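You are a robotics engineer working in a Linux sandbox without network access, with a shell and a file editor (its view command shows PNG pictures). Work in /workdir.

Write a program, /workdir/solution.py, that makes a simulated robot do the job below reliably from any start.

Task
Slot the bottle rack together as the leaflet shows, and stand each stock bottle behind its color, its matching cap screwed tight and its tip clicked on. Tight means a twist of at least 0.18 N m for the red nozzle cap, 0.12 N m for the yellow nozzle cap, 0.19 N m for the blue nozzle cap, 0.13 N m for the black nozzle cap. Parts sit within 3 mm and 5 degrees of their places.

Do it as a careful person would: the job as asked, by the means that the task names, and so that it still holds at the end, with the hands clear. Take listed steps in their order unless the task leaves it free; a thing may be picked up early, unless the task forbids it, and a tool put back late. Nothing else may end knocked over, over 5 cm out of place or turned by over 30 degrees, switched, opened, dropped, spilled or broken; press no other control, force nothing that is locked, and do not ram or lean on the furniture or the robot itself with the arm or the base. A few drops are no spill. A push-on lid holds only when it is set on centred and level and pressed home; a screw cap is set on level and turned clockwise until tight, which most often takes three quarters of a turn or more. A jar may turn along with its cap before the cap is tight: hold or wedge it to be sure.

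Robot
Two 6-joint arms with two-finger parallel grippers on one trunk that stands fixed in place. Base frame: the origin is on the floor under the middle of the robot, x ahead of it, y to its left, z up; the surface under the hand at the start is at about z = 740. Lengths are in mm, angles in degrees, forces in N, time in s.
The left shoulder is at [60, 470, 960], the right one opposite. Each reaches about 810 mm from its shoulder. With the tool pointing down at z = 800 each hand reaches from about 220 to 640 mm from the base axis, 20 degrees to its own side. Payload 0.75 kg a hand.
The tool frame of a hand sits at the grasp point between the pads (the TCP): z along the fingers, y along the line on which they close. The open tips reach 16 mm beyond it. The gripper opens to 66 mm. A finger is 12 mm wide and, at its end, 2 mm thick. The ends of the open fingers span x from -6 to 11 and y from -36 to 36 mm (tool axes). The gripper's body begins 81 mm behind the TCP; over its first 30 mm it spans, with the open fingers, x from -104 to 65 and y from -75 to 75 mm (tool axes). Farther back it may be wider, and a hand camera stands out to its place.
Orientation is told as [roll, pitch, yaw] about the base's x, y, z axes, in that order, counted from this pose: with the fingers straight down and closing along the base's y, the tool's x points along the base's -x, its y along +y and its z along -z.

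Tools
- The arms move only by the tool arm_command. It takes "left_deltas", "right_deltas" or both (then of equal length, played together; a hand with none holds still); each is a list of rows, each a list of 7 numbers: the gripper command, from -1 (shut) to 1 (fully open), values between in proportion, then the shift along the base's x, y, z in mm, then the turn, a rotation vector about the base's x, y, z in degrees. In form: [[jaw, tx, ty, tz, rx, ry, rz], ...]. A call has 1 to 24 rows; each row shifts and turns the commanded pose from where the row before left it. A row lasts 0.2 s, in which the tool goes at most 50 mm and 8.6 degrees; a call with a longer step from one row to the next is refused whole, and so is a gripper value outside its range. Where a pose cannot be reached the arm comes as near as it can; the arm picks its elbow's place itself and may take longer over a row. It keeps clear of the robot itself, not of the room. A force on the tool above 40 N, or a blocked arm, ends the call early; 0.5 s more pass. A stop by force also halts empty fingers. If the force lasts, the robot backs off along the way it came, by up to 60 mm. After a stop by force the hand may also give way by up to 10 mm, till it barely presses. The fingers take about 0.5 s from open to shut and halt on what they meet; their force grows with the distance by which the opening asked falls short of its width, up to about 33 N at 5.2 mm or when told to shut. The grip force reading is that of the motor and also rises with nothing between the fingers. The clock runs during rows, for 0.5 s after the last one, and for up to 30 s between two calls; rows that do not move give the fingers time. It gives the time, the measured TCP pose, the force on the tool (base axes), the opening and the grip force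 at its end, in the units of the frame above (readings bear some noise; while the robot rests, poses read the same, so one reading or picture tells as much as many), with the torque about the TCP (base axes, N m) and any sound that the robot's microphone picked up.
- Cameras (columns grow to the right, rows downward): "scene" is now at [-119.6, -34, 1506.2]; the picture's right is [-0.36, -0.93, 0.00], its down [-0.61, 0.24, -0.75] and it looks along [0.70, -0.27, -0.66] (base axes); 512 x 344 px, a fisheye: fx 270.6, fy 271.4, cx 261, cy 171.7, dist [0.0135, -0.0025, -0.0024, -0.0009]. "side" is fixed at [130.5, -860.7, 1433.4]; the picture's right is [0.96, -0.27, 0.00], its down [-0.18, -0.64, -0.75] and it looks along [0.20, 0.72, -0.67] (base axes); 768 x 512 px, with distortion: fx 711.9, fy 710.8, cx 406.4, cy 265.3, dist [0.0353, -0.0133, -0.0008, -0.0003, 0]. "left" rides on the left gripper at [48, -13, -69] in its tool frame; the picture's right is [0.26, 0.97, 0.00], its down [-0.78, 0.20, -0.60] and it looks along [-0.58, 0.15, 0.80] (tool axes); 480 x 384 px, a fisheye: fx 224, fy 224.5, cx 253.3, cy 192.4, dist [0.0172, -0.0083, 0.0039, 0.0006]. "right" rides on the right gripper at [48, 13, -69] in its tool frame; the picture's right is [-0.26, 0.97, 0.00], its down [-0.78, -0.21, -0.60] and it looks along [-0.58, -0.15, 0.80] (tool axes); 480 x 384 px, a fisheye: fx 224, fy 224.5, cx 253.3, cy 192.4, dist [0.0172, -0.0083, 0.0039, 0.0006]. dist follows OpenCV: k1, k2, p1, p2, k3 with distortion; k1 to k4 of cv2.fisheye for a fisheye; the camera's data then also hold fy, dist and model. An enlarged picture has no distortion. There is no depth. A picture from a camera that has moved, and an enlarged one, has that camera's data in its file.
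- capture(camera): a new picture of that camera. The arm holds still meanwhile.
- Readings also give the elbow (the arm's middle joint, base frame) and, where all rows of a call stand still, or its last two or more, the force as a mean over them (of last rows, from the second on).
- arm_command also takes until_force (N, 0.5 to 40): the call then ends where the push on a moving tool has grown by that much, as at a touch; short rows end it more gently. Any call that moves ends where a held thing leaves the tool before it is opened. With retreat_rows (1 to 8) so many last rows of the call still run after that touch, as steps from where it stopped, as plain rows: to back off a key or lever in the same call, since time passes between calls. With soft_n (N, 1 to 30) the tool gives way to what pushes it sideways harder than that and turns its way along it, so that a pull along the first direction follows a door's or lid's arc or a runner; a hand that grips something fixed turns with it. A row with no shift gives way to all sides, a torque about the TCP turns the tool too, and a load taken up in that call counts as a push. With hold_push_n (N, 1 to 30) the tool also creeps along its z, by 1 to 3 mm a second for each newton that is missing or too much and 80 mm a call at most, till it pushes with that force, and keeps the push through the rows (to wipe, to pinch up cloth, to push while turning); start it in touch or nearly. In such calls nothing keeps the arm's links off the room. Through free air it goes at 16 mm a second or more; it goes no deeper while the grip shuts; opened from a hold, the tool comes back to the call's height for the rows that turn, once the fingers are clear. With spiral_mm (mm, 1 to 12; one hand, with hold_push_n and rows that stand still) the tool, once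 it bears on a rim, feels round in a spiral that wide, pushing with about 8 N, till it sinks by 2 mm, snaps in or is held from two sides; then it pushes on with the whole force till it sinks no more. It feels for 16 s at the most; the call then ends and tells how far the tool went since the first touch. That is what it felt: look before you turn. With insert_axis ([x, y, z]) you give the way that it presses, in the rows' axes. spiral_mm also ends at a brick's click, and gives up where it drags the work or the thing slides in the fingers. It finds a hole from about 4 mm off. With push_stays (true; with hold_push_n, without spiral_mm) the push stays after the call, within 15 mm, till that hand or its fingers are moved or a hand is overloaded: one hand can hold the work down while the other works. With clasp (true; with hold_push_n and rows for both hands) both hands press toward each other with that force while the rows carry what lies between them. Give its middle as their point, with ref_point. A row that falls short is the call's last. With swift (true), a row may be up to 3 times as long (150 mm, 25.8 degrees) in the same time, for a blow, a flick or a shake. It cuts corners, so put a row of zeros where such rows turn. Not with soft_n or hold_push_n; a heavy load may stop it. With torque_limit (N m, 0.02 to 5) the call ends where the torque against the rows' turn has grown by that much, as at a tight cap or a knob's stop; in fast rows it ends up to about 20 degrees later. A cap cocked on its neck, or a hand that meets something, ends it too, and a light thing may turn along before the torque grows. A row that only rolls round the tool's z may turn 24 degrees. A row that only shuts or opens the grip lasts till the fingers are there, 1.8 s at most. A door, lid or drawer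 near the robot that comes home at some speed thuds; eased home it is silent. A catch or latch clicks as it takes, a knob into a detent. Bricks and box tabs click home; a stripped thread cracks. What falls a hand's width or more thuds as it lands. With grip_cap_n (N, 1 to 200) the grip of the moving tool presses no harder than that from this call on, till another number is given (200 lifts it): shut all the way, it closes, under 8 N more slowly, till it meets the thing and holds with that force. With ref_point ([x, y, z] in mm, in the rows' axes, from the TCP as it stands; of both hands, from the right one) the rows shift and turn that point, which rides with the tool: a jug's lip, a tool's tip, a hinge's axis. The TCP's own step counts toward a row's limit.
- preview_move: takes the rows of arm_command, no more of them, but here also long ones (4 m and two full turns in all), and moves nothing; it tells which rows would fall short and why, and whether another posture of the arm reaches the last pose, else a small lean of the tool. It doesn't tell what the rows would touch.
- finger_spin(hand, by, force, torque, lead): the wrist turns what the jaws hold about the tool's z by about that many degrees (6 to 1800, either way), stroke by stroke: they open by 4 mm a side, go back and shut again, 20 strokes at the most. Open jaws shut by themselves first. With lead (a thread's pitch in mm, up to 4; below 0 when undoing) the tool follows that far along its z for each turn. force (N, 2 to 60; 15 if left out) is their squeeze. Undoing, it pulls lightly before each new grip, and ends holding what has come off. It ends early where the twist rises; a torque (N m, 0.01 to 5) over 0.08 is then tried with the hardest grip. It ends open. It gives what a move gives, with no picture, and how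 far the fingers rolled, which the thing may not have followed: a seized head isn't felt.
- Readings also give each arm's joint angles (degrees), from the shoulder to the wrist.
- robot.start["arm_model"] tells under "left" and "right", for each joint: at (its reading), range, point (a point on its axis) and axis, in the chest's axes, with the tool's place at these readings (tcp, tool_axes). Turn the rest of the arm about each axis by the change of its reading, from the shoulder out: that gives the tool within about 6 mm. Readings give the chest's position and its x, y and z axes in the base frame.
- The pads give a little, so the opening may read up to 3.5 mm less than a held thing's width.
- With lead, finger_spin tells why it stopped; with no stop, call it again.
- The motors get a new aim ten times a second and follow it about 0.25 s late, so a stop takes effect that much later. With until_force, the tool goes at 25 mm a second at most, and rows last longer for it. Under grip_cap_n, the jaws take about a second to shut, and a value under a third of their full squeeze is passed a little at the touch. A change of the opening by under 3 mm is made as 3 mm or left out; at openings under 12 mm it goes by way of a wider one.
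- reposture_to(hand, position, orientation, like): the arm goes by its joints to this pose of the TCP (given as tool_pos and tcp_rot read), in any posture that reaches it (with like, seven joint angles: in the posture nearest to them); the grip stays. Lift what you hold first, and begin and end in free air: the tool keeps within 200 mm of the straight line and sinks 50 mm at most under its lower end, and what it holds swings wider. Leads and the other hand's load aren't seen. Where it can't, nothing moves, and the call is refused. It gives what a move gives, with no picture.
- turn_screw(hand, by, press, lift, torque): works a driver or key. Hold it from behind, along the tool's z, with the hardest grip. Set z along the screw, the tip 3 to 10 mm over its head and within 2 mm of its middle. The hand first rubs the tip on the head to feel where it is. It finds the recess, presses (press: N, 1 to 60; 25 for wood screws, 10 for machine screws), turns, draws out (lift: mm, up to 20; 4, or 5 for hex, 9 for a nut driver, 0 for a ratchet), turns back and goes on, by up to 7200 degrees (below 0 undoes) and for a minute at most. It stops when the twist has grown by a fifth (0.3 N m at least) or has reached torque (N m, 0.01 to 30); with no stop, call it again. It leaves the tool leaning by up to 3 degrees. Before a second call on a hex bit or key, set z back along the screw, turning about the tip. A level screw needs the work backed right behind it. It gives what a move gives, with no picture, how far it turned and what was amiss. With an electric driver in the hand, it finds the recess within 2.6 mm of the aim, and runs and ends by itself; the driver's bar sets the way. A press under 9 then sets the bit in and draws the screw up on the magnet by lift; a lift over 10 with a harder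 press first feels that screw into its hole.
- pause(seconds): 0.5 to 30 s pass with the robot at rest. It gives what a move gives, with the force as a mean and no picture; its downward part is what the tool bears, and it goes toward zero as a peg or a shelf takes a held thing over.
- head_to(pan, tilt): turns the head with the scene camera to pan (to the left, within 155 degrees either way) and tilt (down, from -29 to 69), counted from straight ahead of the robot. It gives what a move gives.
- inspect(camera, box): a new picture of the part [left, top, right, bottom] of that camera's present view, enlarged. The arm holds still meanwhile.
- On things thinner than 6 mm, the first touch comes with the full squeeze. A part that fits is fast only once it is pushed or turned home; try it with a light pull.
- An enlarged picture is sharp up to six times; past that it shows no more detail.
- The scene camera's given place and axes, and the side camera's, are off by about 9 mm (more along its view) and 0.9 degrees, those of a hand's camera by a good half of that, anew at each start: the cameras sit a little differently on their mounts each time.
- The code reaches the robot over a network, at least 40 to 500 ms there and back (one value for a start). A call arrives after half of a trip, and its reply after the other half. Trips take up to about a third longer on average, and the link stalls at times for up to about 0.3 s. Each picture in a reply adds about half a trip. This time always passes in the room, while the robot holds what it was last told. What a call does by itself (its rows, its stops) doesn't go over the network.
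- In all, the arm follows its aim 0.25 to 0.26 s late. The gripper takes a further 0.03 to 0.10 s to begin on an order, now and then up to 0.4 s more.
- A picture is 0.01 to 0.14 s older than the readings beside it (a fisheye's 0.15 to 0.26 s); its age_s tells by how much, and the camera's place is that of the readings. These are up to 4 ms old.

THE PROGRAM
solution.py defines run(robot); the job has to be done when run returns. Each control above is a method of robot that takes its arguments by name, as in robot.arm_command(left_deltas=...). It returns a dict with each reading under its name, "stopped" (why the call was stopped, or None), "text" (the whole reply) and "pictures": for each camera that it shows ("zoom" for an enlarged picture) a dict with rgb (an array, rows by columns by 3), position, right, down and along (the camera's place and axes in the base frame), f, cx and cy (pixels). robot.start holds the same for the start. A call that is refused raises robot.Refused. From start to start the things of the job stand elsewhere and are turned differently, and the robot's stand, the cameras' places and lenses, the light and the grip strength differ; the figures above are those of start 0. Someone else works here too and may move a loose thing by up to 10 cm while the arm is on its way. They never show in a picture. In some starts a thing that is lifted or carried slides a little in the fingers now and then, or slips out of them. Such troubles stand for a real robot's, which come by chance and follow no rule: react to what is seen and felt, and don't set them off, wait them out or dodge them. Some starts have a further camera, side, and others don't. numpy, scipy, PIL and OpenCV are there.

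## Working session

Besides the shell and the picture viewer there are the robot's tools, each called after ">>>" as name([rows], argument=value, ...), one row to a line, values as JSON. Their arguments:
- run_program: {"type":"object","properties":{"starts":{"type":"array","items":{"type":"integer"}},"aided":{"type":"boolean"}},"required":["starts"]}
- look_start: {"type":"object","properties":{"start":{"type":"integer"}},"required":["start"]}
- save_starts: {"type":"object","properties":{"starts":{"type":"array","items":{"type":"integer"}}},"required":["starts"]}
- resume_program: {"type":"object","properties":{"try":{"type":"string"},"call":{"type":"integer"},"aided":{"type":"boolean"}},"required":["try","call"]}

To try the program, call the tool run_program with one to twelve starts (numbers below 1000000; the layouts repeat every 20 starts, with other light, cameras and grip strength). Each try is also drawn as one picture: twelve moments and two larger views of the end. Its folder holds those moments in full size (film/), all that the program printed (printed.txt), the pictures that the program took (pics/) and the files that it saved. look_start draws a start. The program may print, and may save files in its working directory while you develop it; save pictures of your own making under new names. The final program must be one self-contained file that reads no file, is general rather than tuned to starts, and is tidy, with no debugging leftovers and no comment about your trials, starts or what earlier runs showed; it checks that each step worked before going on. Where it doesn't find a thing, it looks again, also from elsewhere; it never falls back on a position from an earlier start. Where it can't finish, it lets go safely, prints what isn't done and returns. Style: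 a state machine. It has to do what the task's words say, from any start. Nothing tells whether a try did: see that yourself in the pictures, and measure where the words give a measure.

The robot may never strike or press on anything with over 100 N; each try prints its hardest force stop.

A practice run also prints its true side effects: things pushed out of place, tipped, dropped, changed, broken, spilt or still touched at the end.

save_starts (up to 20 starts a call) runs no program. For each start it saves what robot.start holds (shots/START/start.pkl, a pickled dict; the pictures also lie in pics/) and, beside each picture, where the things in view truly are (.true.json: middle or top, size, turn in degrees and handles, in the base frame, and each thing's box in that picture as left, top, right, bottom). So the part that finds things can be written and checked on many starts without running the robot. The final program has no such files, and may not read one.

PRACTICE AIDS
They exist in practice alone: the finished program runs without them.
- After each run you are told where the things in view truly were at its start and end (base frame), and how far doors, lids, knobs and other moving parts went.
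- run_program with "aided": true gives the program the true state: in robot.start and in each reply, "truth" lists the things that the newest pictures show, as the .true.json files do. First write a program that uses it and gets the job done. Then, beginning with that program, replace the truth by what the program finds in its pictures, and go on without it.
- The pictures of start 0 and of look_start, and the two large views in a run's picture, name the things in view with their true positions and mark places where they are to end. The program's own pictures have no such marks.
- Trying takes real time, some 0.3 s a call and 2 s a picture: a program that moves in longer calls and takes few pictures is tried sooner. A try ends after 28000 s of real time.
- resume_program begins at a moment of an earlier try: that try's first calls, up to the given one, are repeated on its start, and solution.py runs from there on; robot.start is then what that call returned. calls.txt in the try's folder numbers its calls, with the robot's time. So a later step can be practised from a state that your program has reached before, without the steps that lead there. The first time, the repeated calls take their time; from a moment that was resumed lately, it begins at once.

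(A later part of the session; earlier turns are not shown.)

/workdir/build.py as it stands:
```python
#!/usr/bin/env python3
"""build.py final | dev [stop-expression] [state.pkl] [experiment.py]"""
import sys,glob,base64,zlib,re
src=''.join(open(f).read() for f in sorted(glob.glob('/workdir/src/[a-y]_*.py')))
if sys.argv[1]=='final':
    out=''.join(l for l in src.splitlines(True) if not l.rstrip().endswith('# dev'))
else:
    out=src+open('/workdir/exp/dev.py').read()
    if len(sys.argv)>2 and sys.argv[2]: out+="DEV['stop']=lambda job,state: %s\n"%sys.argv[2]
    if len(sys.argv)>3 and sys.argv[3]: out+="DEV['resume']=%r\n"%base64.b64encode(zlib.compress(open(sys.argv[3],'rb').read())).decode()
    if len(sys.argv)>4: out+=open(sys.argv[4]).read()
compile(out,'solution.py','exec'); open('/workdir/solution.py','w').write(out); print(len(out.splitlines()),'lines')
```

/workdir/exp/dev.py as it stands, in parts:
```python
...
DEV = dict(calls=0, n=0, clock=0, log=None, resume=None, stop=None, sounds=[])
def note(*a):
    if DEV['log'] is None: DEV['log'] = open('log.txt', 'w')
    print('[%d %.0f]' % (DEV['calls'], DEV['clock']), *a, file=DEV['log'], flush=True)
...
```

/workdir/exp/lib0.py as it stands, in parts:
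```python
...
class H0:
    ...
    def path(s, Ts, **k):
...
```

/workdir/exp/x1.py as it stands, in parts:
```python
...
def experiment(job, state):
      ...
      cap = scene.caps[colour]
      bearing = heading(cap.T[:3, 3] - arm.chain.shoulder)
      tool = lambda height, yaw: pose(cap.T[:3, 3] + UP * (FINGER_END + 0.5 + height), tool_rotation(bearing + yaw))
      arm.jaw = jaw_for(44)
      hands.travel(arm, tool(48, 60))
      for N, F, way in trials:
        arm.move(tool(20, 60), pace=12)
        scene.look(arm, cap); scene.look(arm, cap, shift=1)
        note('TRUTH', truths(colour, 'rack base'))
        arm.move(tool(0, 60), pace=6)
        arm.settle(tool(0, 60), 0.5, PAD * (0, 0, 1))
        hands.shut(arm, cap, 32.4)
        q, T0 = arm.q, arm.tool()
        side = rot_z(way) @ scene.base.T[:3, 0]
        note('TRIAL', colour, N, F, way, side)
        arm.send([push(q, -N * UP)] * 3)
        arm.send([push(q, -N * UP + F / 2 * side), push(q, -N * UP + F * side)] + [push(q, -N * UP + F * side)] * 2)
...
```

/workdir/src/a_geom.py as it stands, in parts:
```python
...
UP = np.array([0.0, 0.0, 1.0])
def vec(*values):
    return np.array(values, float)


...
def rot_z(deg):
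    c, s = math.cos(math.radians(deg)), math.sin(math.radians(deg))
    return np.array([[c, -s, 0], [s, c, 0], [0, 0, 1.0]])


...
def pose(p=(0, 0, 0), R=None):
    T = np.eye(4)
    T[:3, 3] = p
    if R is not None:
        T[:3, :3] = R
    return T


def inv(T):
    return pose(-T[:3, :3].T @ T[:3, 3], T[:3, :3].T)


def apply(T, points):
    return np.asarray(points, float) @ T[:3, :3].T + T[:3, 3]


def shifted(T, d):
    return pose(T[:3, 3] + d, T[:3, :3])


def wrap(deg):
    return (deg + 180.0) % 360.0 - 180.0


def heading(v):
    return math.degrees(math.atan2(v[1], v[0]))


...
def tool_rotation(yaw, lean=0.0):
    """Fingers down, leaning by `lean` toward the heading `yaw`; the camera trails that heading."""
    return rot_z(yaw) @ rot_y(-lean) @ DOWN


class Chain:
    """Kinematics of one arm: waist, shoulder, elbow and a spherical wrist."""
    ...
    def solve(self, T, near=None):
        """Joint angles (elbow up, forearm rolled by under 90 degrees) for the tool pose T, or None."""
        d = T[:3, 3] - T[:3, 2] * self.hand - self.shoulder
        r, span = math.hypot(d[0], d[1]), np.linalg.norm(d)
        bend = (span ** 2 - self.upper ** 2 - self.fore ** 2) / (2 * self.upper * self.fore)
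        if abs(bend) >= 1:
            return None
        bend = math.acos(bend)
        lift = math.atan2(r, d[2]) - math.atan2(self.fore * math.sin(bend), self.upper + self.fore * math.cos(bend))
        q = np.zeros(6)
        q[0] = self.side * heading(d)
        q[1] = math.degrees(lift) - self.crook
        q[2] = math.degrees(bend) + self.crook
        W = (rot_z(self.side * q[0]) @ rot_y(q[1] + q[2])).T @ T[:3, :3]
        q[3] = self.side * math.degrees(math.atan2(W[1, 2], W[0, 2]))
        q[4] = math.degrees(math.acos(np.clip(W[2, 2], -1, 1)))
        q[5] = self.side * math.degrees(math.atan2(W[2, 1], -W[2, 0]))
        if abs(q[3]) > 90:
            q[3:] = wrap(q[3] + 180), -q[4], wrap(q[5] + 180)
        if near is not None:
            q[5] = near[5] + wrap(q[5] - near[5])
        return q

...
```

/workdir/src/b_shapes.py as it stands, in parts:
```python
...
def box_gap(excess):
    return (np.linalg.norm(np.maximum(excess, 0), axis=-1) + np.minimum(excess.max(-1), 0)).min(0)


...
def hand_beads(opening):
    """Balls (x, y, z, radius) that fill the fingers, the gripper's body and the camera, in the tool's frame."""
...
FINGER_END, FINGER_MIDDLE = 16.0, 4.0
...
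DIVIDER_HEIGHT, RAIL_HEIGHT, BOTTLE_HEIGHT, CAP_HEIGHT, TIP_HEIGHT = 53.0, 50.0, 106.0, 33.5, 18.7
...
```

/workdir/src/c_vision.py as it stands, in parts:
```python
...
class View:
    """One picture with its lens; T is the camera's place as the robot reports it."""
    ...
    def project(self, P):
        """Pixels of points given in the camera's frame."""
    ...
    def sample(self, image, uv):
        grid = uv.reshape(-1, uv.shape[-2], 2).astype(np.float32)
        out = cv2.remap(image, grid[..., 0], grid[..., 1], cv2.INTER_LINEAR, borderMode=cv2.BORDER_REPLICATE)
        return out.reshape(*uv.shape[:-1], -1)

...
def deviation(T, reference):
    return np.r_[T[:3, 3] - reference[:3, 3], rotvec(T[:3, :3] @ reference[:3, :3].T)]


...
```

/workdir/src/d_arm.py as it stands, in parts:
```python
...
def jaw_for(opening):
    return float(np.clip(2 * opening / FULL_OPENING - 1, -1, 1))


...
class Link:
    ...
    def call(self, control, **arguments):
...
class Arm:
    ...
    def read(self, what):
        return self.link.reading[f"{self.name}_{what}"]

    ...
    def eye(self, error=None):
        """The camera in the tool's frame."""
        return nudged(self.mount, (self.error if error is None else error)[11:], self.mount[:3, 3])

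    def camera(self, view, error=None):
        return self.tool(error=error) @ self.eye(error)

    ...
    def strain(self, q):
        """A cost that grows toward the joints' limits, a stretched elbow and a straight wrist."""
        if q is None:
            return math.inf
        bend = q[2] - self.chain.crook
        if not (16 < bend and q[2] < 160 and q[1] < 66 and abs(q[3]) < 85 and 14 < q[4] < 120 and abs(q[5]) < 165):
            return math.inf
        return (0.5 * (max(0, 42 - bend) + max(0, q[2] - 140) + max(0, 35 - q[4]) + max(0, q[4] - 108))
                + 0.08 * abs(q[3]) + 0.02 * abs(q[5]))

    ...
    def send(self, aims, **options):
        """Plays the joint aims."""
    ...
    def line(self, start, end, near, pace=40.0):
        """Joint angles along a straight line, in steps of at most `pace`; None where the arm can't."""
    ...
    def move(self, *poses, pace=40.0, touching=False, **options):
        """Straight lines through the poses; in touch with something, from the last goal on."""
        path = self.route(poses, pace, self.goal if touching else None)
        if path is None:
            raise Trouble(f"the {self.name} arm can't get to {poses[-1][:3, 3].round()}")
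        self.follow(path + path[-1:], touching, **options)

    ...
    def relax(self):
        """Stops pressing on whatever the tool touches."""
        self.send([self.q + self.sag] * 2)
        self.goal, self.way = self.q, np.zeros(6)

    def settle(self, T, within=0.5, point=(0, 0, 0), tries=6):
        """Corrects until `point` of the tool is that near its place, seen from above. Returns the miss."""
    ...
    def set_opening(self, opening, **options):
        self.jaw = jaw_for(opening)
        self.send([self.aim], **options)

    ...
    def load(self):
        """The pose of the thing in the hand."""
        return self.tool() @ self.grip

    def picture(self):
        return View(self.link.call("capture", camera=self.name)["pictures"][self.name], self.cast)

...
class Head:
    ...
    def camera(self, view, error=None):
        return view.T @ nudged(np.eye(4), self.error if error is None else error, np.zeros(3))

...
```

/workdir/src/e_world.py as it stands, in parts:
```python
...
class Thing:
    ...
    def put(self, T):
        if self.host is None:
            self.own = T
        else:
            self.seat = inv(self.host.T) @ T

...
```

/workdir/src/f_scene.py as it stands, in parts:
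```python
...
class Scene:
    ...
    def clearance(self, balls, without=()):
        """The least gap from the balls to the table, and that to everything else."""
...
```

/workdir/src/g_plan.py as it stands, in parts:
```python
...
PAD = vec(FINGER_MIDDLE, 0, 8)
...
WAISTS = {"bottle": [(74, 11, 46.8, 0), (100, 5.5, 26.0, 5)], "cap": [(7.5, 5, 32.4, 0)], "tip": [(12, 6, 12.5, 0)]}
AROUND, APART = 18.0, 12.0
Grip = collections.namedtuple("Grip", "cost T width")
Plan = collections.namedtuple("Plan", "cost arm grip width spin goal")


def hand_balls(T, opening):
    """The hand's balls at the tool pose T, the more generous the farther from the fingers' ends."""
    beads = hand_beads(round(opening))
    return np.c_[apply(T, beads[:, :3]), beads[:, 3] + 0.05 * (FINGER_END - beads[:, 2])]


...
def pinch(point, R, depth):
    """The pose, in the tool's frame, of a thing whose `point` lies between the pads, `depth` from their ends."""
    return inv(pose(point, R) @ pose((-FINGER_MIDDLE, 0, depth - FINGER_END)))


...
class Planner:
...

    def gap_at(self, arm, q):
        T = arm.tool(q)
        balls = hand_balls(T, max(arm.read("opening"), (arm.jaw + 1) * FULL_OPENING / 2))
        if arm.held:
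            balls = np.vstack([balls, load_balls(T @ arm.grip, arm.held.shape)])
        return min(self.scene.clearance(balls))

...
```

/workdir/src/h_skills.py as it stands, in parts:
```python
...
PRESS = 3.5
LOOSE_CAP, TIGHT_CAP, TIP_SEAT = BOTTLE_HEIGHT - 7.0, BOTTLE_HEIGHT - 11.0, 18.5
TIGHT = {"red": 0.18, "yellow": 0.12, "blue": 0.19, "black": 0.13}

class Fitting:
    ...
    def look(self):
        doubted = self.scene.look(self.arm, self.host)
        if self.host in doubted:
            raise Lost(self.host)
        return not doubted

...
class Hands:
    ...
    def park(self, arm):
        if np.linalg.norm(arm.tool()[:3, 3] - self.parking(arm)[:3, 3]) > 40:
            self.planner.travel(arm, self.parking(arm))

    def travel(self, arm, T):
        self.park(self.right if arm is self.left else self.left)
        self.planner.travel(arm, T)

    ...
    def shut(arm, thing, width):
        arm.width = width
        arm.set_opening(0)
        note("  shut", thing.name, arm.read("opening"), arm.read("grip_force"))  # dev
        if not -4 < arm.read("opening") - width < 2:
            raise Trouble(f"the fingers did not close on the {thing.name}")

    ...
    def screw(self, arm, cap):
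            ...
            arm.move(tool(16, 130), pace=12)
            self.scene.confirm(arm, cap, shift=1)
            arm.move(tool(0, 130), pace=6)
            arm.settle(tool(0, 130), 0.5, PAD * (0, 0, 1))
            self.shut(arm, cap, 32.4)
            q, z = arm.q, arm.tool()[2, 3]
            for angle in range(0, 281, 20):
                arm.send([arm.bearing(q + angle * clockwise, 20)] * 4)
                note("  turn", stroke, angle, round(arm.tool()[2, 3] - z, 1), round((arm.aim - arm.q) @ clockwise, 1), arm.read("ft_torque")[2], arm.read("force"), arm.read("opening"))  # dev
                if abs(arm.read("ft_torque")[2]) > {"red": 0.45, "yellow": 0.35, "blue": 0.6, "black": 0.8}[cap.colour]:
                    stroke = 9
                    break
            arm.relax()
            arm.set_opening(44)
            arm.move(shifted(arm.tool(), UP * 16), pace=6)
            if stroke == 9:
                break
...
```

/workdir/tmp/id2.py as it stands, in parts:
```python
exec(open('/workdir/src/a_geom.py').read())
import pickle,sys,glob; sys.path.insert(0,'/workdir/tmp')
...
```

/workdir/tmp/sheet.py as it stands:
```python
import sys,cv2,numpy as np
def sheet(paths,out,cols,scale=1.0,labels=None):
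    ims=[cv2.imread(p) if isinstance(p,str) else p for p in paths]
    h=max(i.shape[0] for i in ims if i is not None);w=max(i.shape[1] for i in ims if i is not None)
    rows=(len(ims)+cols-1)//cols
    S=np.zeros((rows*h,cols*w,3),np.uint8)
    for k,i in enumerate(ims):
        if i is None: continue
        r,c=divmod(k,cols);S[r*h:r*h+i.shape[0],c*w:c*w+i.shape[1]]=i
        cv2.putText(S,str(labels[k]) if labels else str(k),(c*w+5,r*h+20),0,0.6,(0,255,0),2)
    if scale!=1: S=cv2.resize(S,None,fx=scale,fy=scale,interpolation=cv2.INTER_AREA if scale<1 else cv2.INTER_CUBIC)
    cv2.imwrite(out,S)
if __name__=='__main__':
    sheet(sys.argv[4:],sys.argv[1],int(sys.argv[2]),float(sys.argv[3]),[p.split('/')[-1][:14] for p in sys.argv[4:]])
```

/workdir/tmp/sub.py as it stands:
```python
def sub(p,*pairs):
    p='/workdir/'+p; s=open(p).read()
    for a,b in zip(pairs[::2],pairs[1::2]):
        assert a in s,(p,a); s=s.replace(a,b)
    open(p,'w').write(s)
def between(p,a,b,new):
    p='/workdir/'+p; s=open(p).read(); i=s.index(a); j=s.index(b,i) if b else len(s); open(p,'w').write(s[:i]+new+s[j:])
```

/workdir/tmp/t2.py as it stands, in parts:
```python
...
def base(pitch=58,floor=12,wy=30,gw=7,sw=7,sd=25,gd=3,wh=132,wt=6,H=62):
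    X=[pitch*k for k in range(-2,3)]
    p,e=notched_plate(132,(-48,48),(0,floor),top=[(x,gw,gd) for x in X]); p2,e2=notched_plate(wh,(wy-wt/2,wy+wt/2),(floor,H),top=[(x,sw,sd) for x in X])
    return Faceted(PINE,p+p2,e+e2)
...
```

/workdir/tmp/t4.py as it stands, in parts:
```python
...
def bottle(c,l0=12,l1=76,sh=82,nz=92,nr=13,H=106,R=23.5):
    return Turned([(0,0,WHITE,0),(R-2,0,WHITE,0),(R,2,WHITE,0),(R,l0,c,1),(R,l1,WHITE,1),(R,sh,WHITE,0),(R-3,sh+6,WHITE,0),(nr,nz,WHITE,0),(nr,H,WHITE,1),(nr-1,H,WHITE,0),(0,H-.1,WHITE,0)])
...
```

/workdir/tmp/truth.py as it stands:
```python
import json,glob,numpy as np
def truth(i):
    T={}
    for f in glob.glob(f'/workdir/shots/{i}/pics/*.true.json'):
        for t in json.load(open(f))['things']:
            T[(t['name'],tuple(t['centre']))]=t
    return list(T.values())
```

```bash
cd /workdir; grep -E "TRUTH|TRIAL|REPLY|TEXT" runs/018_start121/log.txt | cut -c1-250; grep -E "turn|TRIAL" runs/018_start121/log.txt | awk '/TRIAL/{print; n=0; next} {n++; if(n==1||n==4||n==7||n==10) print}' | cut -c1-200
```

```text
[968 1411] TRUTH [('bottle rack ba', [368.0, 41.0, 771.0], -144.0, 0), ('yellow stock b', [392.0, 61.0, 805.0], -76.0, 0), ('yellow nozzle ', [392.0, 61.0, 864.0], -33.0, 0), ('yellow nozzle ', [312.0, -291.0, 757.0], -86.0, 0)]
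[971 1417] TRIAL yellow 20 0 0 [-0.81 -0.59  0.  ]
[990 1443] TRUTH [('bottle rack ba', [369.0, 41.0, 771.0], -144.0, 0), ('yellow stock b', [392.0, 61.0, 805.0], -166.0, 0), ('yellow nozzle ', [392.0, 61.0, 864.0], -122.0, 0), ('yellow nozzle ', [312.0, -291.0, 757.0], -86.0, 0)]
[996 1452] TRIAL yellow 32 0 0 [-0.81 -0.59  0.  ]
[1015 1478] TRUTH [('bottle rack ba', [369.0, 42.0, 771.0], -144.0, 0), ('yellow stock b', [390.0, 61.0, 805.0], 112.0, 0), ('yellow nozzle ', [390.0, 61.0, 864.0], 147.0, 0), ('yellow nozzle ', [312.0, -291.0, 757.0], -86.0, 0)]
[1023 1488] TRIAL yellow 20 3 0 [-0.81 -0.59  0.  ]
[1042 1514] TRUTH [('bottle rack ba', [368.0, 42.0, 771.0], -144.0, 0), ('yellow stock b', [389.0, 60.0, 805.0], 22.0, 0), ('yellow nozzle ', [389.0, 60.0, 864.0], 57.0, 0), ('yellow nozzle ', [312.0, -291.0, 757.0], -86.0, 0)]
[1050 1524] TRIAL yellow 20 6 0 [-0.81 -0.59  0.  ]
[1067 1546] TRUTH [('bottle rack ba', [368.0, 42.0, 771.0], -144.0, 0), ('yellow stock b', [388.0, 59.0, 805.0], -66.0, 0), ('yellow nozzle ', [388.0, 59.0, 864.0], -35.0, 0), ('yellow nozzle ', [312.0, -291.0, 757.0], -86.0, 0)]
[1072 1554] TRUTH [('bottle rack ba', [368.0, 42.0, 771.0], -144.0, 0), ('blue stock bot', [345.0, 27.0, 805.0], -100.0, 0), ('blue nozzle ca', [345.0, 27.0, 864.0], -154.0, 0)]
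[1075 1560] TRIAL blue 30 4 45 [-0.15 -0.99  0.  ]
[1094 1587] TRUTH [('bottle rack ba', [368.0, 41.0, 771.0], -144.0, 0), ('blue stock bot', [343.0, 24.0, 805.0], 172.0, 0), ('blue nozzle ca', [343.0, 24.0, 864.0], 115.0, 0)]
[1098 1594] TRIAL blue 30 7 45 [-0.15 -0.99  0.  ]
[1115 1616] TRUTH [('bottle rack ba', [368.0, 41.0, 771.0], -144.0, 0), ('blue stock bot', [344.0, 22.0, 805.0], 85.0, 0), ('blue nozzle ca', [344.0, 22.0, 864.0], 23.0, 0)]
[971 1417] TRIAL yellow 20 0 0 [-0.81 -0.59  0.  ]
[974 1421]   turn 0 [ 0.8 -0.5 -0.5] 0.4 lag [-0.3  2.4  2.1 -0.1 -0.4  0. ] tau [  0.23 -10.21  -4.81   0.31   0.75  -0.08] [-2.0, 2.0, 20.2] -0.08 31.0
[977 1426]   turn 30 [ 1.1 -0.8 -0.5] 0.4 lag [-0.3  2.3  2.4 -0.1 -0.6 -0.9] tau [ 0.83 -9.89 -6.17  0.59 -0.63  0.1 ] [0.9, -3.9, 18.2] 0.1 31.0
[980 1430]   turn 60 [ 1.  -0.2 -0.5] 0.4 lag [-0.3  2.5  2.  -0.1 -0.3 -0.7] tau [ 0.75 -8.47 -3.58  0.54  0.73  0.13] [-4.4, 2.7, 16.5] 0.14 31.0
[983 1434]   turn 90 [ 0.5  0.8 -0.7] 0.6 lag [-0.3  2.4  2.2 -0.1 -0.7 -0.7] tau [ 0.56 -9.13 -4.85  0.5   0.06  0.13] [-1.4, -0.4, 17.3] 0.14 31.0
[996 1452] TRIAL yellow 32 0 0 [-0.81 -0.59  0.  ]
[999 1456]   turn 0 [-1.1  1.1 -1.4] 0.5 lag [ 0.   4.1  2.  -0.2  0.4 -0.3] tau [  0.37 -16.93 -10.4    0.39  -1.     0.12] [2.3, -4.3, 31.3] 0.12 31.0
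[1002 1460]   turn 30 [-1.9  1.6 -1.3] 0.6 lag [ 0.   4.   2.  -0.2  0.1 -0.5] tau [  0.08 -14.52  -7.91   0.3   -0.01   0.12] [-0.4, -0.1, 27.6] 0.12 31.0
[1005 1465]   turn 60 [-2.6  0.9 -1.5] 0.8 lag [-0.1  3.8  2.4 -0.2 -0.3 -0.4] tau [  0.13 -15.14  -7.72   0.26   0.45   0.11] [-1.8, 1.5, 29.2] 0.11 31.4
[1008 1469]   turn 90 [-2.4  1.1 -1.6] 0.9 lag [-0.1  3.8  2.4 -0.  -0.4 -0.6] tau [  0.38 -14.44  -7.14   0.39   0.54   0.09] [-2.9, 2.1, 27.8] 0.1 31.4
[1023 1488] TRIAL yellow 20 3 0 [-0.81 -0.59  0.  ]
[1026 1493]   turn 0 [-1.9  0.6 -0.5] 1.0 lag [0.8 3.  1.1 0.5 0.2 0.3] tau [ -0.83 -10.43  -5.41  -0.44   0.23  -0.03] [0.5, 2.0, 20.1] -0.03 31.0
[1029 1497]   turn 30 [-3.  -0.1 -0.4] 1.3 lag [ 0.8  2.9  1.3  0.2 -0.1 -0.4] tau [-0.8  -9.78 -4.47 -0.22  0.72  0.12] [-1.3, 3.7, 19.3] 0.12 31.0
[1032 1501]   turn 60 [-2.8 -0.  -0.6] 1.1 lag [ 0.7  2.7  1.6  0.5 -0.4 -0.4] tau [-0.67 -9.43 -3.7  -0.17  1.26  0.15] [-3.0, 5.3, 19.2] 0.15 31.0
[1035 1506]   turn 90 [-2.2 -0.5 -0.5] 1.1 lag [ 0.7  2.6  1.8  0.5 -0.4 -0.4] tau [ -0.77 -12.06  -7.95  -0.24  -1.     0.13] [5.0, -4.2, 22.3] 0.12 31.0
[1050 1524] TRIAL yellow 20 6 0 [-0.81 -0.59  0.  ]
[1053 1528]   turn 0 [-1.9  0.3 -1. ] 2.0 lag [ 1.5  2.8  1.4  1.2 -0.   0.1] tau [ -2.43 -10.15  -4.83  -1.19   0.64  -0.04] [1.8, 5.3, 20.0] -0.05 31.4
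[1056 1533]   turn 30 [-1.2  0.5 -0.7] 2.2 lag [ 1.6  2.8  1.5  1.  -0.  -0.3] tau [-1.73 -9.81 -4.62 -0.64  0.66  0.19] [0.4, 4.2, 19.4] 0.18 31.4
[1059 1537]   turn 60 [-1.7  0.3 -0.6] 2.2 lag [ 1.6  2.6  1.7  1.  -0.4 -0.4] tau [ -2.23 -10.76  -5.96  -0.98   0.06   0.08] [3.7, 2.0, 20.8] 0.06 31.4
[1062 1541]   turn 90 [-2.7 -1.4 -1.2] 2.2 lag [ 1.4  2.4  2.1  1.  -0.6 -0.4] tau [ -2.31 -10.72  -7.32  -0.95  -1.21   0.08] [7.4, -2.4, 19.4] 0.07 31.4
[1075 1560] TRIAL blue 30 4 45 [-0.15 -0.99  0.  ]
[1078 1565]   turn 0 [-0.3 -1.7 -1.2] 0.9 lag [0.6 3.8 1.7 0.5 0.3 0. ] tau [ -0.53 -15.16  -9.22  -0.28  -0.71  -0.06] [3.3, -3.0, 28.4] -0.07 31.4
[1081 1569]   turn 30 [-2.6 -2.8 -1.3] 1.1 lag [ 0.5  3.7  1.9  0.  -0.  -0.6] tau [ -0.5  -12.16  -4.8   -0.11   1.46   0.09] [-3.7, 7.2, 24.4] 0.1 31.4
[1084 1574]   turn 60 [-2.4 -3.1 -1.5] 1.0 lag [ 0.5  3.5  2.2  0.1 -0.3 -0.2] tau [ -0.61 -13.1   -6.13  -0.13   0.84   0.09] [-1.5, 4.2, 25.7] 0.09 31.4
[1087 1578]   turn 90 [-1.5 -3.8 -1.7] 1.0 lag [ 0.5  3.3  2.4  0.1 -0.2 -0.5] tau [ -0.23 -14.89  -9.79   0.25  -1.33   0.09] [4.3, -6.2, 27.2] 0.08 31.4
[1098 1594] TRIAL blue 30 7 45 [-0.15 -0.99  0.  ]
[1101 1598]   turn 0 [-1.9 -1.8 -1.2] 1.5 lag [ 1.   3.7  1.6  0.8 -0.4 -0.1] tau [ -2.   -13.57  -5.97  -0.78   1.33  -0.1 ] [0.3, 7.0, 27.1] -0.11 31.4
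[1104 1602]   turn 30 [-0.1 -1.7 -1.2] 1.6 lag [ 1.2  3.5  2.   0.7 -0.6 -0.8] tau [ -2.07 -13.17  -5.55  -0.73   1.58   0.11] [-0.2, 7.3, 26.7] 0.09 31.4
[1107 1607]   turn 60 [ 0.4 -1.9 -1.6] 1.7 lag [ 1.3  3.5  2.   0.6 -0.4 -0.6] tau [ -1.78 -14.37  -7.5   -0.54   0.37   0.1 ] [2.2, 2.5, 27.7] 0.09 31.4
[1110 1611]   turn 90 [ 0.6 -1.7 -1.7] 1.7 lag [ 1.3  3.4  2.   0.6 -0.5 -0.5] tau [ -1.74 -13.21  -6.05  -0.52   1.06   0.1 ] [0.2, 5.5, 26.1] 0.09 31.4
```

```bash
cd /workdir; cat tmp/env.py; python3 - <<'EOF'
import pickle,numpy as np
s=pickle.load(open('shots/0/start.pkl','rb'))
print(np.array(s['arm_model']['right']['range']).round(), np.array(s['arm_model']['left']['range']).round())
d=np.load('runs/018_start121/data.npy')
for j in range(6):
    A=np.c_[d[:,6+j],np.ones(len(d))]; c=np.linalg.lstsq(A,d[:,j],rcond=None)[0]; print(j,c.round(2),(A@c-d[:,j]).std().round(2),d[:,6+j].std().round(2))
EOF
ls runs/018_start121/film
```

```text
import sys,pickle,glob,time,os; sys.path.insert(0,'/workdir/tmp')
for f in sorted(glob.glob('/workdir/src/[a-y]_*.py')): exec(compile(open(f).read(),f,'exec'))
exec(open('/workdir/tmp/draw.py').read())
from sheet import sheet
from truth import truth
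np.set_printoptions(precision=2,suppress=True,linewidth=200)
[[-175.  175.]
 [-104.   70.]
 [   0.    0.]
 [   2.  178.]
 [-175.  175.]
 [-105.  126.]
 [-175.  175.]] [[-175.  175.]
 [-104.   70.]
 [   0.    0.]
 [   2.  178.]
 [-175.  175.]
 [-105.  126.]
 [-175.  175.]]
0 [-0.63  0.13] 0.17 1.02
1 [-0.22  0.48] 0.27 2.28
2 [-0.05  1.67] 0.34 1.8
3 [-0.81  0.19] 0.12 0.49
4 [-0.1  -0.21] 0.32 0.81
5 [-2.42 -0.23] 0.2 0.06
00_0s.png
01_66s.png
02_112s.png
03_177s.png
04_276s.png
05_382s.png
06_586s.png
07_766s.png
08_949s.png
09_1171s.png
10_1370s.png
11_1619s.png
```

```bash
cd /workdir; python3 - <<'EOF'
import cv2
a=cv2.imread('runs/018_start121/film/11_1619s.png'); b=cv2.imread('runs/018_start121/film/09_1171s.png'); print(a.shape)
import numpy as np
cv2.imwrite('/tmp/v.png',np.vstack([a,b]))
EOF
```

```text
(400, 640, 3)
```

View /tmp/v.png

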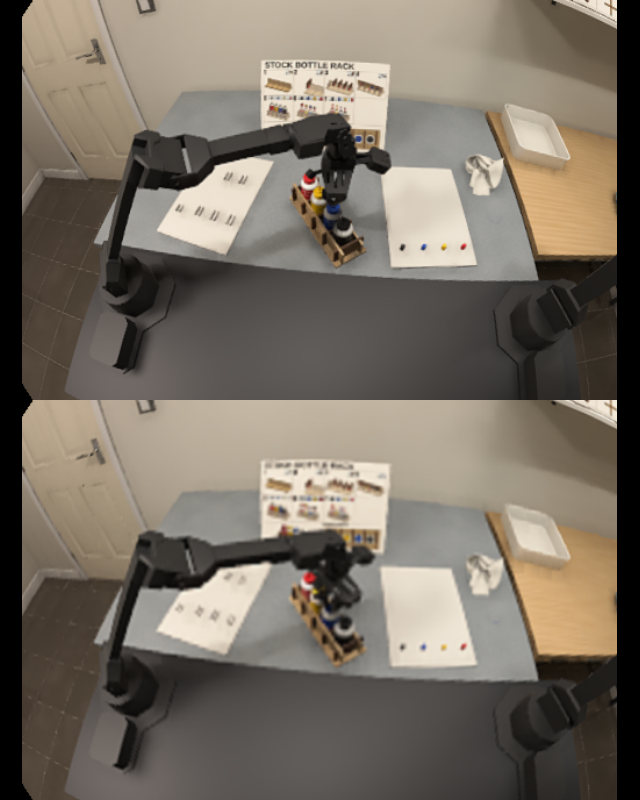

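```bash
cd /workdir; export OMP_NUM_THREADS=1 OPENBLAS_NUM_THREADS=1; python3 - <<'EOF'
import sys; sys.path.insert(0,'/workdir/tmp')
from sub import sub
sub('src/a_geom.py', """        if abs(q[3]) > 90:
            q[3:] = wrap(q[3] + 180), -q[4], wrap(q[5] + 180)
""", "", "(elbow up, forearm rolled by under 90 degrees)", "(elbow up, wrist bent forward)")
EOF
cat > tmp/h1.py <<'EOF'
exec(open('/workdir/tmp/env.py').read())
s=pickle.load(open('/workdir/shots/0/start.pkl','rb'))
R=Chain(s['arm_model']['right'],vec(*s['chest position'])); L=Chain(s['arm_model']['left'],vec(*s['chest position']))
print(R.upper,R.fore,R.hand,R.crook)
for x,y,yaw in [(368,41,-144),(350,30,-155),(340,30,-160),(360,60,-165),(380,70,-170),(400,100,-180),(330,10,-150),(420,110,-170)]:
    T=pose((x,y,740),rot_z(yaw)); out=heading(T[:3,3]-L.shoulder)
    print((x,y,yaw),'askew %.0f'%wrap(yaw+90-out),'left',[round(np.linalg.norm((apply(T,(c,0,0))-L.shoulder)[:2])) for c in (-114,-85,85,114)],'right',[round(np.linalg.norm((apply(T,(c,0,0))-R.shoulder)[:2])) for c in (-85,85)])
    for c in (-85.5,85.5):
        for off in (0,-15):
            q=R.solve(T@pose((c,0,52))@inv(pinch((0,0,55),tool_rotation(-90+off,80),7)))
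            print('    ',c,off,None if q is None else (q.round(),round(q[2]-R.crook)))
EOF
python3 tmp/h1.py
```

```text
305.8333860127112 300.07955611804016 199.73990587761875 11.215515937248318
(368, 41, -144) askew 0 left [540, 535, 535, 541] right [676, 519]
     -85.5 0 None
     -85.5 -15 (array([  39.,   72.,   39.,   87.,   69., -109.]), 28)
     85.5 0 (array([  39.,   49.,   89.,   86.,   80., -138.]), 78)
     85.5 -15 (array([  41.,   43.,  104.,  101.,   71., -147.]), 93)
(350, 30, -155) askew -8 left [555, 546, 521, 523] right [650, 511]
     -85.5 0 (array([  38.,   69.,   46.,   86.,   74., -113.]), 35)
     -85.5 -15 (array([  40.,   58.,   70.,  100.,   60., -128.]), 58)
     85.5 0 (array([  43.,   43.,  105.,  100.,   72., -147.]), 94)
     85.5 -15 (array([  47.,   38.,  116.,  120.,   66., -158.]), 105)
(340, 30, -160) askew -12 left [557, 546, 510, 509] right [640, 512]
     -85.5 0 (array([  38.,   62.,   60.,   91.,   69., -121.]), 49)
     -85.5 -15 (array([  41.,   54.,   79.,  108.,   57., -134.]), 67)
     85.5 0 (array([  46.,   41.,  110.,  108.,   69., -152.]), 99)
     85.5 -15 (array([  51.,   37.,  120.,  130.,   64., -163.]), 109)
(360, 60, -165) askew -21 left [560, 545, 484, 479] right [671, 553]
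     -85.5 0 (array([  39.,   66.,   53.,   92.,   64., -117.]), 42)
     -85.5 -15 (array([  42.,   57.,   72.,  111.,   51., -132.]), 61)
     85.5 0 (array([  49.,   43.,  104.,  114.,   64., -150.]), 93)
     85.5 -15 (array([  54.,   39.,  114.,  138.,   59., -162.]), 102)
(380, 70, -170) askew -29 left [576, 558, 477, 468] right [686, 576]
     -85.5 0 (array([  39.,   66.,   52.,   94.,   60., -116.]), 40)
     -85.5 -15 (array([  42.,   57.,   70.,  115.,   47., -133.]), 59)
     85.5 0 (array([  50.,   44.,  101.,  119.,   60., -150.]), 90)
     85.5 -15 (array([  56.,   41.,  110.,  144.,   55., -163.]), 99)
(400, 100, -180) askew -43 left [586, 564, 449, 434] right [711, 624]
     -85.5 0 (array([  41.,   65.,   53.,  102.,   50., -119.]), 42)
     -85.5 -15 (array([  45.,   58.,   69.,  127.,   38., -140.]), 57)
     85.5 0 (array([  55.,   47.,   95.,  133.,   50., -153.]), 84)
     85.5 -15 (array([  62.,   44.,  101.,  162.,   46., -169.]), 90)
(330, 10, -150) askew -0 left [546, 541, 540, 545] right [625, 480]
     -85.5 0 (array([  38.,   66.,   51.,   85.,   79., -116.]), 40)
     -85.5 -15 (array([  39.,   56.,   74.,   98.,   65., -129.]), 62)
     85.5 0 (array([  41.,   41.,  108.,   94.,   76., -149.]), 97)
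     85.5 -15 (array([  44.,   37.,  120.,  113.,   70., -159.]), 109)
(420, 110, -170) askew -35 left [582, 562, 466, 454] right [742, 629]
     -85.5 0 None
     -85.5 -15 (array([  42.,   70.,   43.,  101.,   43., -113.]), 32)
     85.5 0 (array([  49.,   51.,   85.,  113.,   56., -140.]), 74)
     85.5 -15 (array([  54.,   46.,   95.,  138.,   49., -155.]), 84)
```

```bash
cd /workdir; export OMP_NUM_THREADS=1 OPENBLAS_NUM_THREADS=1; python3 - <<'EOF'
import sys; sys.path.insert(0,'/workdir/tmp')
from sub import sub
sub('src/d_arm.py', "abs(q[3]) < 85 and", "abs(q[3]) < 135 and", "q[1] < 66", "q[1] < 67")
sub('src/g_plan.py', """    def gap_at(self, arm, q):""", '''    def side_grip(self, arm, T):
        """The handiest tool pose for holding a bottle at T from behind the rack, under the other hand."""
        options = []
        for lean, askew in itertools.product((70, 76, 82, -70, -76), range(-20, 21, 5)):
            yaw = heading(self.scene.base.T[:3, 1]) + 180 * (lean > 0) + askew
            tool = pose(T[:3, 3]) @ inv(pinch((0, 0, SIDE_GRIP), tool_rotation(yaw, lean), 6))
            balls = hand_balls(tool, 60)
            beside, above = np.linalg.norm(balls[:, :2] - T[:2, 3], axis=1), balls[:, 2] - T[2, 3] - TIGHT_CAP
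            apart = (box_gap(np.dstack([beside - TURNING_HAND[:, :1], TURNING_HAND[:, 1:] - above])) - balls[:, 3]).min()
            gap = min(apart, *self.scene.clearance(balls, [t for t in self.scene.known if np.linalg.norm((t.T - T)[:2, 3]) < 10]))
            strain = max(arm.strain(arm.solve(shifted(tool, -back * tool[:3, 2]))) for back in (0, STAND_OFF))
            options.append((strain + 0.3 * abs(askew) + 2 * max(0, 12 - gap) if gap > 2 else math.inf, tool))
            note("    side", lean, askew, round(apart), round(gap), round(strain, 1)) if askew in (0, -15) else None  # dev
        cost, tool = min(options, key=lambda option: option[0])
        return tool if cost < math.inf else None

    def gap_at(self, arm, q):''',
"""AROUND, APART = 18.0, 12.0
""", """AROUND, APART = 18.0, 12.0
# A bottle is lifted by its cap and held from the side; the hand on the cap sweeps drums (radius, from what height).
LIFT, SIDE_GRIP, STAND_OFF = 42.0, 50.0, 75.0
TURNING_HAND = np.array([(34, 0), (56, 40), (80, 72), (108, 97)], float)
LOOSE_CAP, TIGHT_CAP, TIP_SEAT = BOTTLE_HEIGHT - 7.0, BOTTLE_HEIGHT - 12.0, 18.5
""")
sub('src/h_skills.py', "LOOSE_CAP, TIGHT_CAP, TIP_SEAT = BOTTLE_HEIGHT - 7.0, BOTTLE_HEIGHT - 11.0, 18.5\n", "")
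EOF
cat > exp/x2.py <<'EOF'
def truths(*words):
    t = DEV.get('truth') or []
    t = t.get('things', t) if isinstance(t, dict) else t
    return [(x['name'][:14], x.get('centre'), x.get('yaw'), x.get('tilt')) for x in t if any(w in x['name'] for w in words) and 'tip' not in x['name']]
def experiment(job, state):
    hands, scene, planner = job.hands, job.scene, job.planner
    arm, holder = hands.left, hands.right
    clockwise = arm.chain.side * np.eye(6)[5]
    for colour, limit in (('blue', 1.2), ('yellow', 0.45)):
        cap = scene.caps[colour]; bottle = cap.host; seat = bottle.seat
        side = planner.side_grip(holder, shifted(bottle.T, UP * LIFT))
        note('SIDE', None if side is None else holder.solve(side).round())
        if side is None: continue
        offset = inv(pose(bottle.T[:3, 3] + UP * LIFT)) @ side
        hold = lambda back: pose(bottle.T[:3, 3]) @ offset @ pose((0, 0, -back))
        holder.jaw = jaw_for(58)
        planner.travel(holder, shifted(side, -STAND_OFF * side[:3, 2]))
        scene.look(holder, bottle)
        bearing = heading(cap.T[:3, 3] - arm.chain.shoulder)
        tool = lambda height, yaw: pose(cap.T[:3, 3] + UP * (FINGER_END + 1 + height), tool_rotation(bearing + yaw))
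        arm.jaw = jaw_for(44)
        planner.travel(arm, tool(48, 100))
        scene.look(arm, cap, shift=4)
        arm.move(tool(16, 100), pace=12)
        scene.look(arm, cap, shift=1)
        note('TRUTH', truths(colour, 'rack base'))
        arm.move(tool(0, 100), pace=6)
        arm.settle(tool(0, 100), 0.5, PAD * (0, 0, 1))
        hands.shut(arm, cap, 32.4)
        T0 = arm.tool()
        arm.move(shifted(T0, UP * LIFT), pace=7)
        bottle.put(shifted(bottle.T, (arm.tool() - T0)[:3, 3]))
        note('lifted', (arm.tool() - T0)[:3, 3])
        scene.look(holder, bottle, shift=4)
        note('TRUTH', truths(colour, 'rack base'))
        holder.move(hold(35), pace=10)
        scene.look(holder, bottle, shift=1.5)
        holder.move(hold(0), pace=6)
        holder.settle(hold(0), 0.8, PAD)
        scene.look(holder, bottle, shift=1.5)
        T1 = arm.tool()
        hands.shut(holder, bottle, 46.8)
        note('pinched', deviation(arm.tool(), T1), arm.read('force'), holder.read('force'))
        if colour == 'blue':
            job.link.call('inspect', camera='scene', box=[190, 120, 360, 250])
        holder.picture(); note('TRUTH', truths(colour, 'rack base'))
        q = arm.q
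        for k, angle in enumerate(range(0, 200, 4)):
            arm.send([q + arm.sag + angle * clockwise] * 3)
            note('  turn', angle, round((arm.q - q) @ clockwise, 1), arm.read('ft_torque')[2], holder.read('ft_torque')[2], deviation(arm.tool(), T1)[:3].round(1), arm.read('opening'), holder.read('opening'))
            if k % 4 == 3:
                holder.picture(); note('TRUTH', truths(colour))
            if abs(arm.read('ft_torque')[2]) > limit: break
        arm.relax()
        holder.picture(); note('TRUTH', truths(colour))
        holder.set_opening(58)
        holder.move(hold(STAND_OFF), pace=10)
        arm.move(shifted(arm.tool(), (T0 - arm.tool())[:3, 3] - 2 * UP), pace=5)
        note('lowered', (arm.tool() - T0)[:3, 3])
        bottle.seat = seat
        arm.relax()
        arm.set_opening(44)
        arm.move(shifted(arm.tool(), UP * 45), pace=8)
        scene.look(arm, cap)
        note('TRUTH', truths(colour, 'rack base'))
        hands.park(arm)
EOF
./build.py dev "" runs/017_start121/state_0964.pkl exp/x2.py
```

```text
2330 lines
```

>>> resume_program(try="017_start121", call=964, aided=true)

```text
start 121: the program ran to its end; ended at 1406 s after 0 calls; force stops 0; side effects: none; picture: runs/019_start121/film.png
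truly, at the start (base frame, mm): bottle rack base middle [468.0, 47.0, 771.0], turned 89.0 degrees; labeled front rail middle [453.0, 477.0, 773.0], turned -11.0 degrees; slotted divider middle [367.0, 422.0, 774.0], turned -101.0 degrees; slotted divider middle [357.0, 368.0, 774.0], turned -101.0 degrees; slotted divider middle [346.0, 313.0, 774.0], turned -101.0 degrees; slotted divider middle [509.0, 369.0, 774.0], turned -101.0 degrees; slotted divider middle [499.0, 315.0, 774.0], turned -101.0 degrees; red stock bottle middle [565.0, -193.0, 801.0], turned -86.0 degrees; yellow stock bottle middle [481.0, -199.0, 801.0], turned -86.0 degrees; blue stock bottle middle [572.0, -293.0, 801.0], turned -86.0 degrees; black stock bottle middle [477.0, -307.0, 801.0], turned -119.0 degrees; red nozzle cap middle [394.0, -219.0, 765.0], turned -69.0 degrees; red nozzle tip middle [316.0, -351.0, 757.0], turned -86.0 degrees; yellow nozzle cap middle [396.0, -345.0, 765.0], turned -86.0 degrees; yellow nozzle tip middle [312.0, -291.0, 757.0], turned -86.0 degrees; blue nozzle cap middle [383.0, -166.0, 765.0], turned -86.0 degrees
truly, at the end (base frame, mm): bottle rack base middle [368.0, 41.0, 771.0], turned -144.0 degrees; labeled front rail middle [351.0, 65.0, 777.0], turned 36.0 degrees; slotted divider middle [276.0, -25.0, 775.0], turned -144.0 degrees; slotted divider middle [369.0, 42.0, 775.0], turned -144.0 degrees; slotted divider middle [415.0, 75.0, 775.0], turned -144.0 degrees; slotted divider middle [322.0, 8.0, 775.0], turned -144.0 degrees; slotted divider middle [461.0, 109.0, 775.0], turned -144.0 degrees; red stock bottle middle [435.0, 92.0, 805.0], turned -108.0 degrees; yellow stock bottle middle [392.0, 61.0, 805.0], turned -76.0 degrees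; blue stock bottle middle [346.0, 27.0, 805.0], turned -100.0 degrees; black stock bottle middle [299.0, -7.0, 805.0], turned -38.0 degrees; red nozzle cap middle [435.0, 92.0, 864.0], turned 45.0 degrees; red nozzle tip middle [316.0, -351.0, 757.0], turned -86.0 degrees; yellow nozzle cap middle [392.0, 61.0, 864.0], turned -33.0 degrees; yellow nozzle tip middle [312.0, -291.0, 757.0], turned -86.0 degrees; blue nozzle cap middle [346.0, 27.0, 864.0], turned -154.0 degrees
```

```bash
cd /workdir; cat runs/019_start121/log.txt | cut -c1-200
```

```text
[964 0]     side 70 -15 -29 -29 9.6
[964 0]     side 70 0 -29 -29 8.5
[964 0]     side 76 -15 -21 -21 10.2
[964 0]     side 76 0 -21 -21 9.0
[964 0]     side 82 -15 -8 -8 10.7
[964 0]     side 82 0 -8 -8 9.4
[964 0]     side -70 -15 -12 -12 8.1
[964 0]     side -70 0 -12 -12 7.2
[964 0]     side -76 -15 -3 -8 8.5
[964 0]     side -76 0 -3 -3 7.6
[964 0] SIDE None
[964 0]     side 70 -15 -29 -29 8.9
[964 0]     side 70 0 -29 -29 inf
[964 0]     side 76 -15 -21 -21 9.6
[964 0]     side 76 0 -21 -21 inf
[964 0]     side 82 -15 -8 -8 10.1
[964 0]     side 82 0 -8 -8 inf
[964 0]     side -70 -15 -12 -12 7.9
[964 0]     side -70 0 -12 -12 inf
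[964 0]     side -76 -15 -3 -8 8.3
[964 0]     side -76 0 -3 -4 inf
[964 0] SIDE None
[964 0] END
```

```bash
cd /workdir; export OMP_NUM_THREADS=1 OPENBLAS_NUM_THREADS=1; cat > exp/x3.py <<'EOF'
def experiment(job, state):
    hands, scene, planner = job.hands, job.scene, job.planner
    arm, holder = hands.left, hands.right
    P = vec(380, 120, 960)
    planner.travel(arm, pose(P, tool_rotation(-45)))
    out = []
    for k, yaw in enumerate((0, -90, 90)):
        arm.move(pose(P, tool_rotation(yaw)))
        arm.set_opening(32)
        if k == 0:
            R = tool_rotation(90, 55)
            cam = pose(R=R) @ holder.eye()
            T = pose(P + (0, 0, 110) - 260 * vec(0, 1, 0) - cam[:3, 3], R)
            for lean in (-55,):
                R = tool_rotation(-90, lean); cam = pose(R=R) @ holder.eye()
                T = pose(P + (0, 0, 110) - 260 * vec(0, 1, 0) - cam[:3, 3], R)
            R = tool_rotation(90, 52); cam = pose(R=R) @ holder.eye()
            T = pose(P + (0, 0, 110) - 260 * vec(0, 1, 0) - cam[:3, 3], R)
            note(holder.solve(T), cam[:3, 2])
            planner.travel(holder, T)
        v = holder.picture()
        out.append((v.rgb, v.focal, v.centre, v.dist, inv(holder.camera(v)) @ arm.tool()))
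    pickle.dump(out, open('hand.pkl', 'wb'))
EOF
./build.py dev "" runs/017_start121/state_0964.pkl exp/x3.py
```

```text
2287 lines
```

>>> resume_program(try="017_start121", call=964, aided=true)

```text
start 121: the program ran to its end; ended at 1430 s after 12 calls; force stops 0; side effects: none; picture: runs/020_start121/film.png
truly, at the start (base frame, mm): bottle rack base middle [468.0, 47.0, 771.0], turned 89.0 degrees; labeled front rail middle [453.0, 477.0, 773.0], turned -11.0 degrees; slotted divider middle [367.0, 422.0, 774.0], turned -101.0 degrees; slotted divider middle [357.0, 368.0, 774.0], turned -101.0 degrees; slotted divider middle [346.0, 313.0, 774.0], turned -101.0 degrees; slotted divider middle [509.0, 369.0, 774.0], turned -101.0 degrees; slotted divider middle [499.0, 315.0, 774.0], turned -101.0 degrees; red stock bottle middle [565.0, -193.0, 801.0], turned -86.0 degrees; yellow stock bottle middle [481.0, -199.0, 801.0], turned -86.0 degrees; blue stock bottle middle [572.0, -293.0, 801.0], turned -86.0 degrees; black stock bottle middle [477.0, -307.0, 801.0], turned -119.0 degrees; red nozzle cap middle [394.0, -219.0, 765.0], turned -69.0 degrees; red nozzle tip middle [316.0, -351.0, 757.0], turned -86.0 degrees; yellow nozzle cap middle [396.0, -345.0, 765.0], turned -86.0 degrees; yellow nozzle tip middle [312.0, -291.0, 757.0], turned -86.0 degrees; blue nozzle cap middle [383.0, -166.0, 765.0], turned -86.0 degrees
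truly, at the end (base frame, mm): bottle rack base middle [368.0, 41.0, 771.0], turned -144.0 degrees; labeled front rail middle [351.0, 65.0, 777.0], turned 36.0 degrees; slotted divider middle [276.0, -25.0, 775.0], turned -144.0 degrees; slotted divider middle [369.0, 42.0, 775.0], turned -144.0 degrees; slotted divider middle [415.0, 75.0, 775.0], turned -144.0 degrees; slotted divider middle [322.0, 8.0, 775.0], turned -144.0 degrees; slotted divider middle [461.0, 109.0, 775.0], turned -144.0 degrees; red stock bottle middle [435.0, 92.0, 805.0], turned -108.0 degrees; yellow stock bottle middle [392.0, 61.0, 805.0], turned -76.0 degrees; blue stock bottle middle [346.0, 27.0, 805.0], turned -100.0 degrees; black stock bottle middle [299.0, -7.0, 805.0], turned -38.0 degrees; red nozzle cap middle [435.0, 92.0, 864.0], turned 45.0 degrees; red nozzle tip middle [316.0, -351.0, 757.0], turned -86.0 degrees; yellow nozzle cap middle [392.0, 61.0, 864.0], turned -33.0 degrees; yellow nozzle tip middle [312.0, -291.0, 757.0], turned -86.0 degrees; blue nozzle cap middle [346.0, 27.0, 864.0], turned -154.0 degrees
```

```bash
cd /workdir; export OMP_NUM_THREADS=1 OPENBLAS_NUM_THREADS=1; cat runs/020_start121/log.txt | cut -c1-200; cat > tmp/h2.py <<'EOF'
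exec(open('/workdir/tmp/env.py').read())
out=pickle.load(open('/workdir/runs/020_start121/hand.pkl','rb'))
ims=[]
for k,(rgb,f,c,dist,T) in enumerate(out):
    v=View(dict(rgb=rgb,right=(1,0,0),down=(0,1,0),along=(0,0,1),position=(0,0,0),f=f[0],fy=f[1],cx=c[0],cy=c[1],model='fisheye',dist=dist))
    eye=inv(T)[:3,3]; ax=0 if abs(eye[1])>abs(eye[0]) else 1
    S=2
    a,z=np.meshgrid(np.arange(-130,130,1/S),np.arange(-250,30,1/S)); P=np.zeros(a.shape+(3,)); P[...,ax]=a; P[...,2]=z
    im=v.sample(rgb,v.project(apply(T,P))); im=(255*(im/255.)**0.55).astype(np.uint8)[:,:,::-1].copy()
    for g in range(-120,130,20): cv2.line(im,((g+130)*S,0),((g+130)*S,8),(0,0,255),1); cv2.putText(im,str(g),((g+130)*S-10,20),0,.3,(0,0,255))
    for g in range(-240,30,20): cv2.line(im,(0,(g+250)*S),(8,(g+250)*S),(0,0,255),1); cv2.putText(im,str(g),(10,(g+250)*S+3),0,.3,(0,0,255))
    for b in hand_beads(32): cv2.circle(im,(int((b[ax]+130)*S),int((b[2]+250)*S)),int(b[3]*S),(0,200,0),1) if k!=1 and b[3]>10 and (abs(b[ax])>45 or b[3]>20) else None
    print(eye.round()); ims.append(im)
cv2.imwrite('/tmp/v.png',np.hstack(ims))
EOF
python3 tmp/h2.py
```

```text
[967 1413] [ 36.62  12.78  87.7   51.2   57.26 -73.74] [ 0.16  0.99 -0.03]
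[976 1430] END
[  -0. -262. -106.]
[-264.   -1. -112.]
[ 264.   -3. -105.]
```

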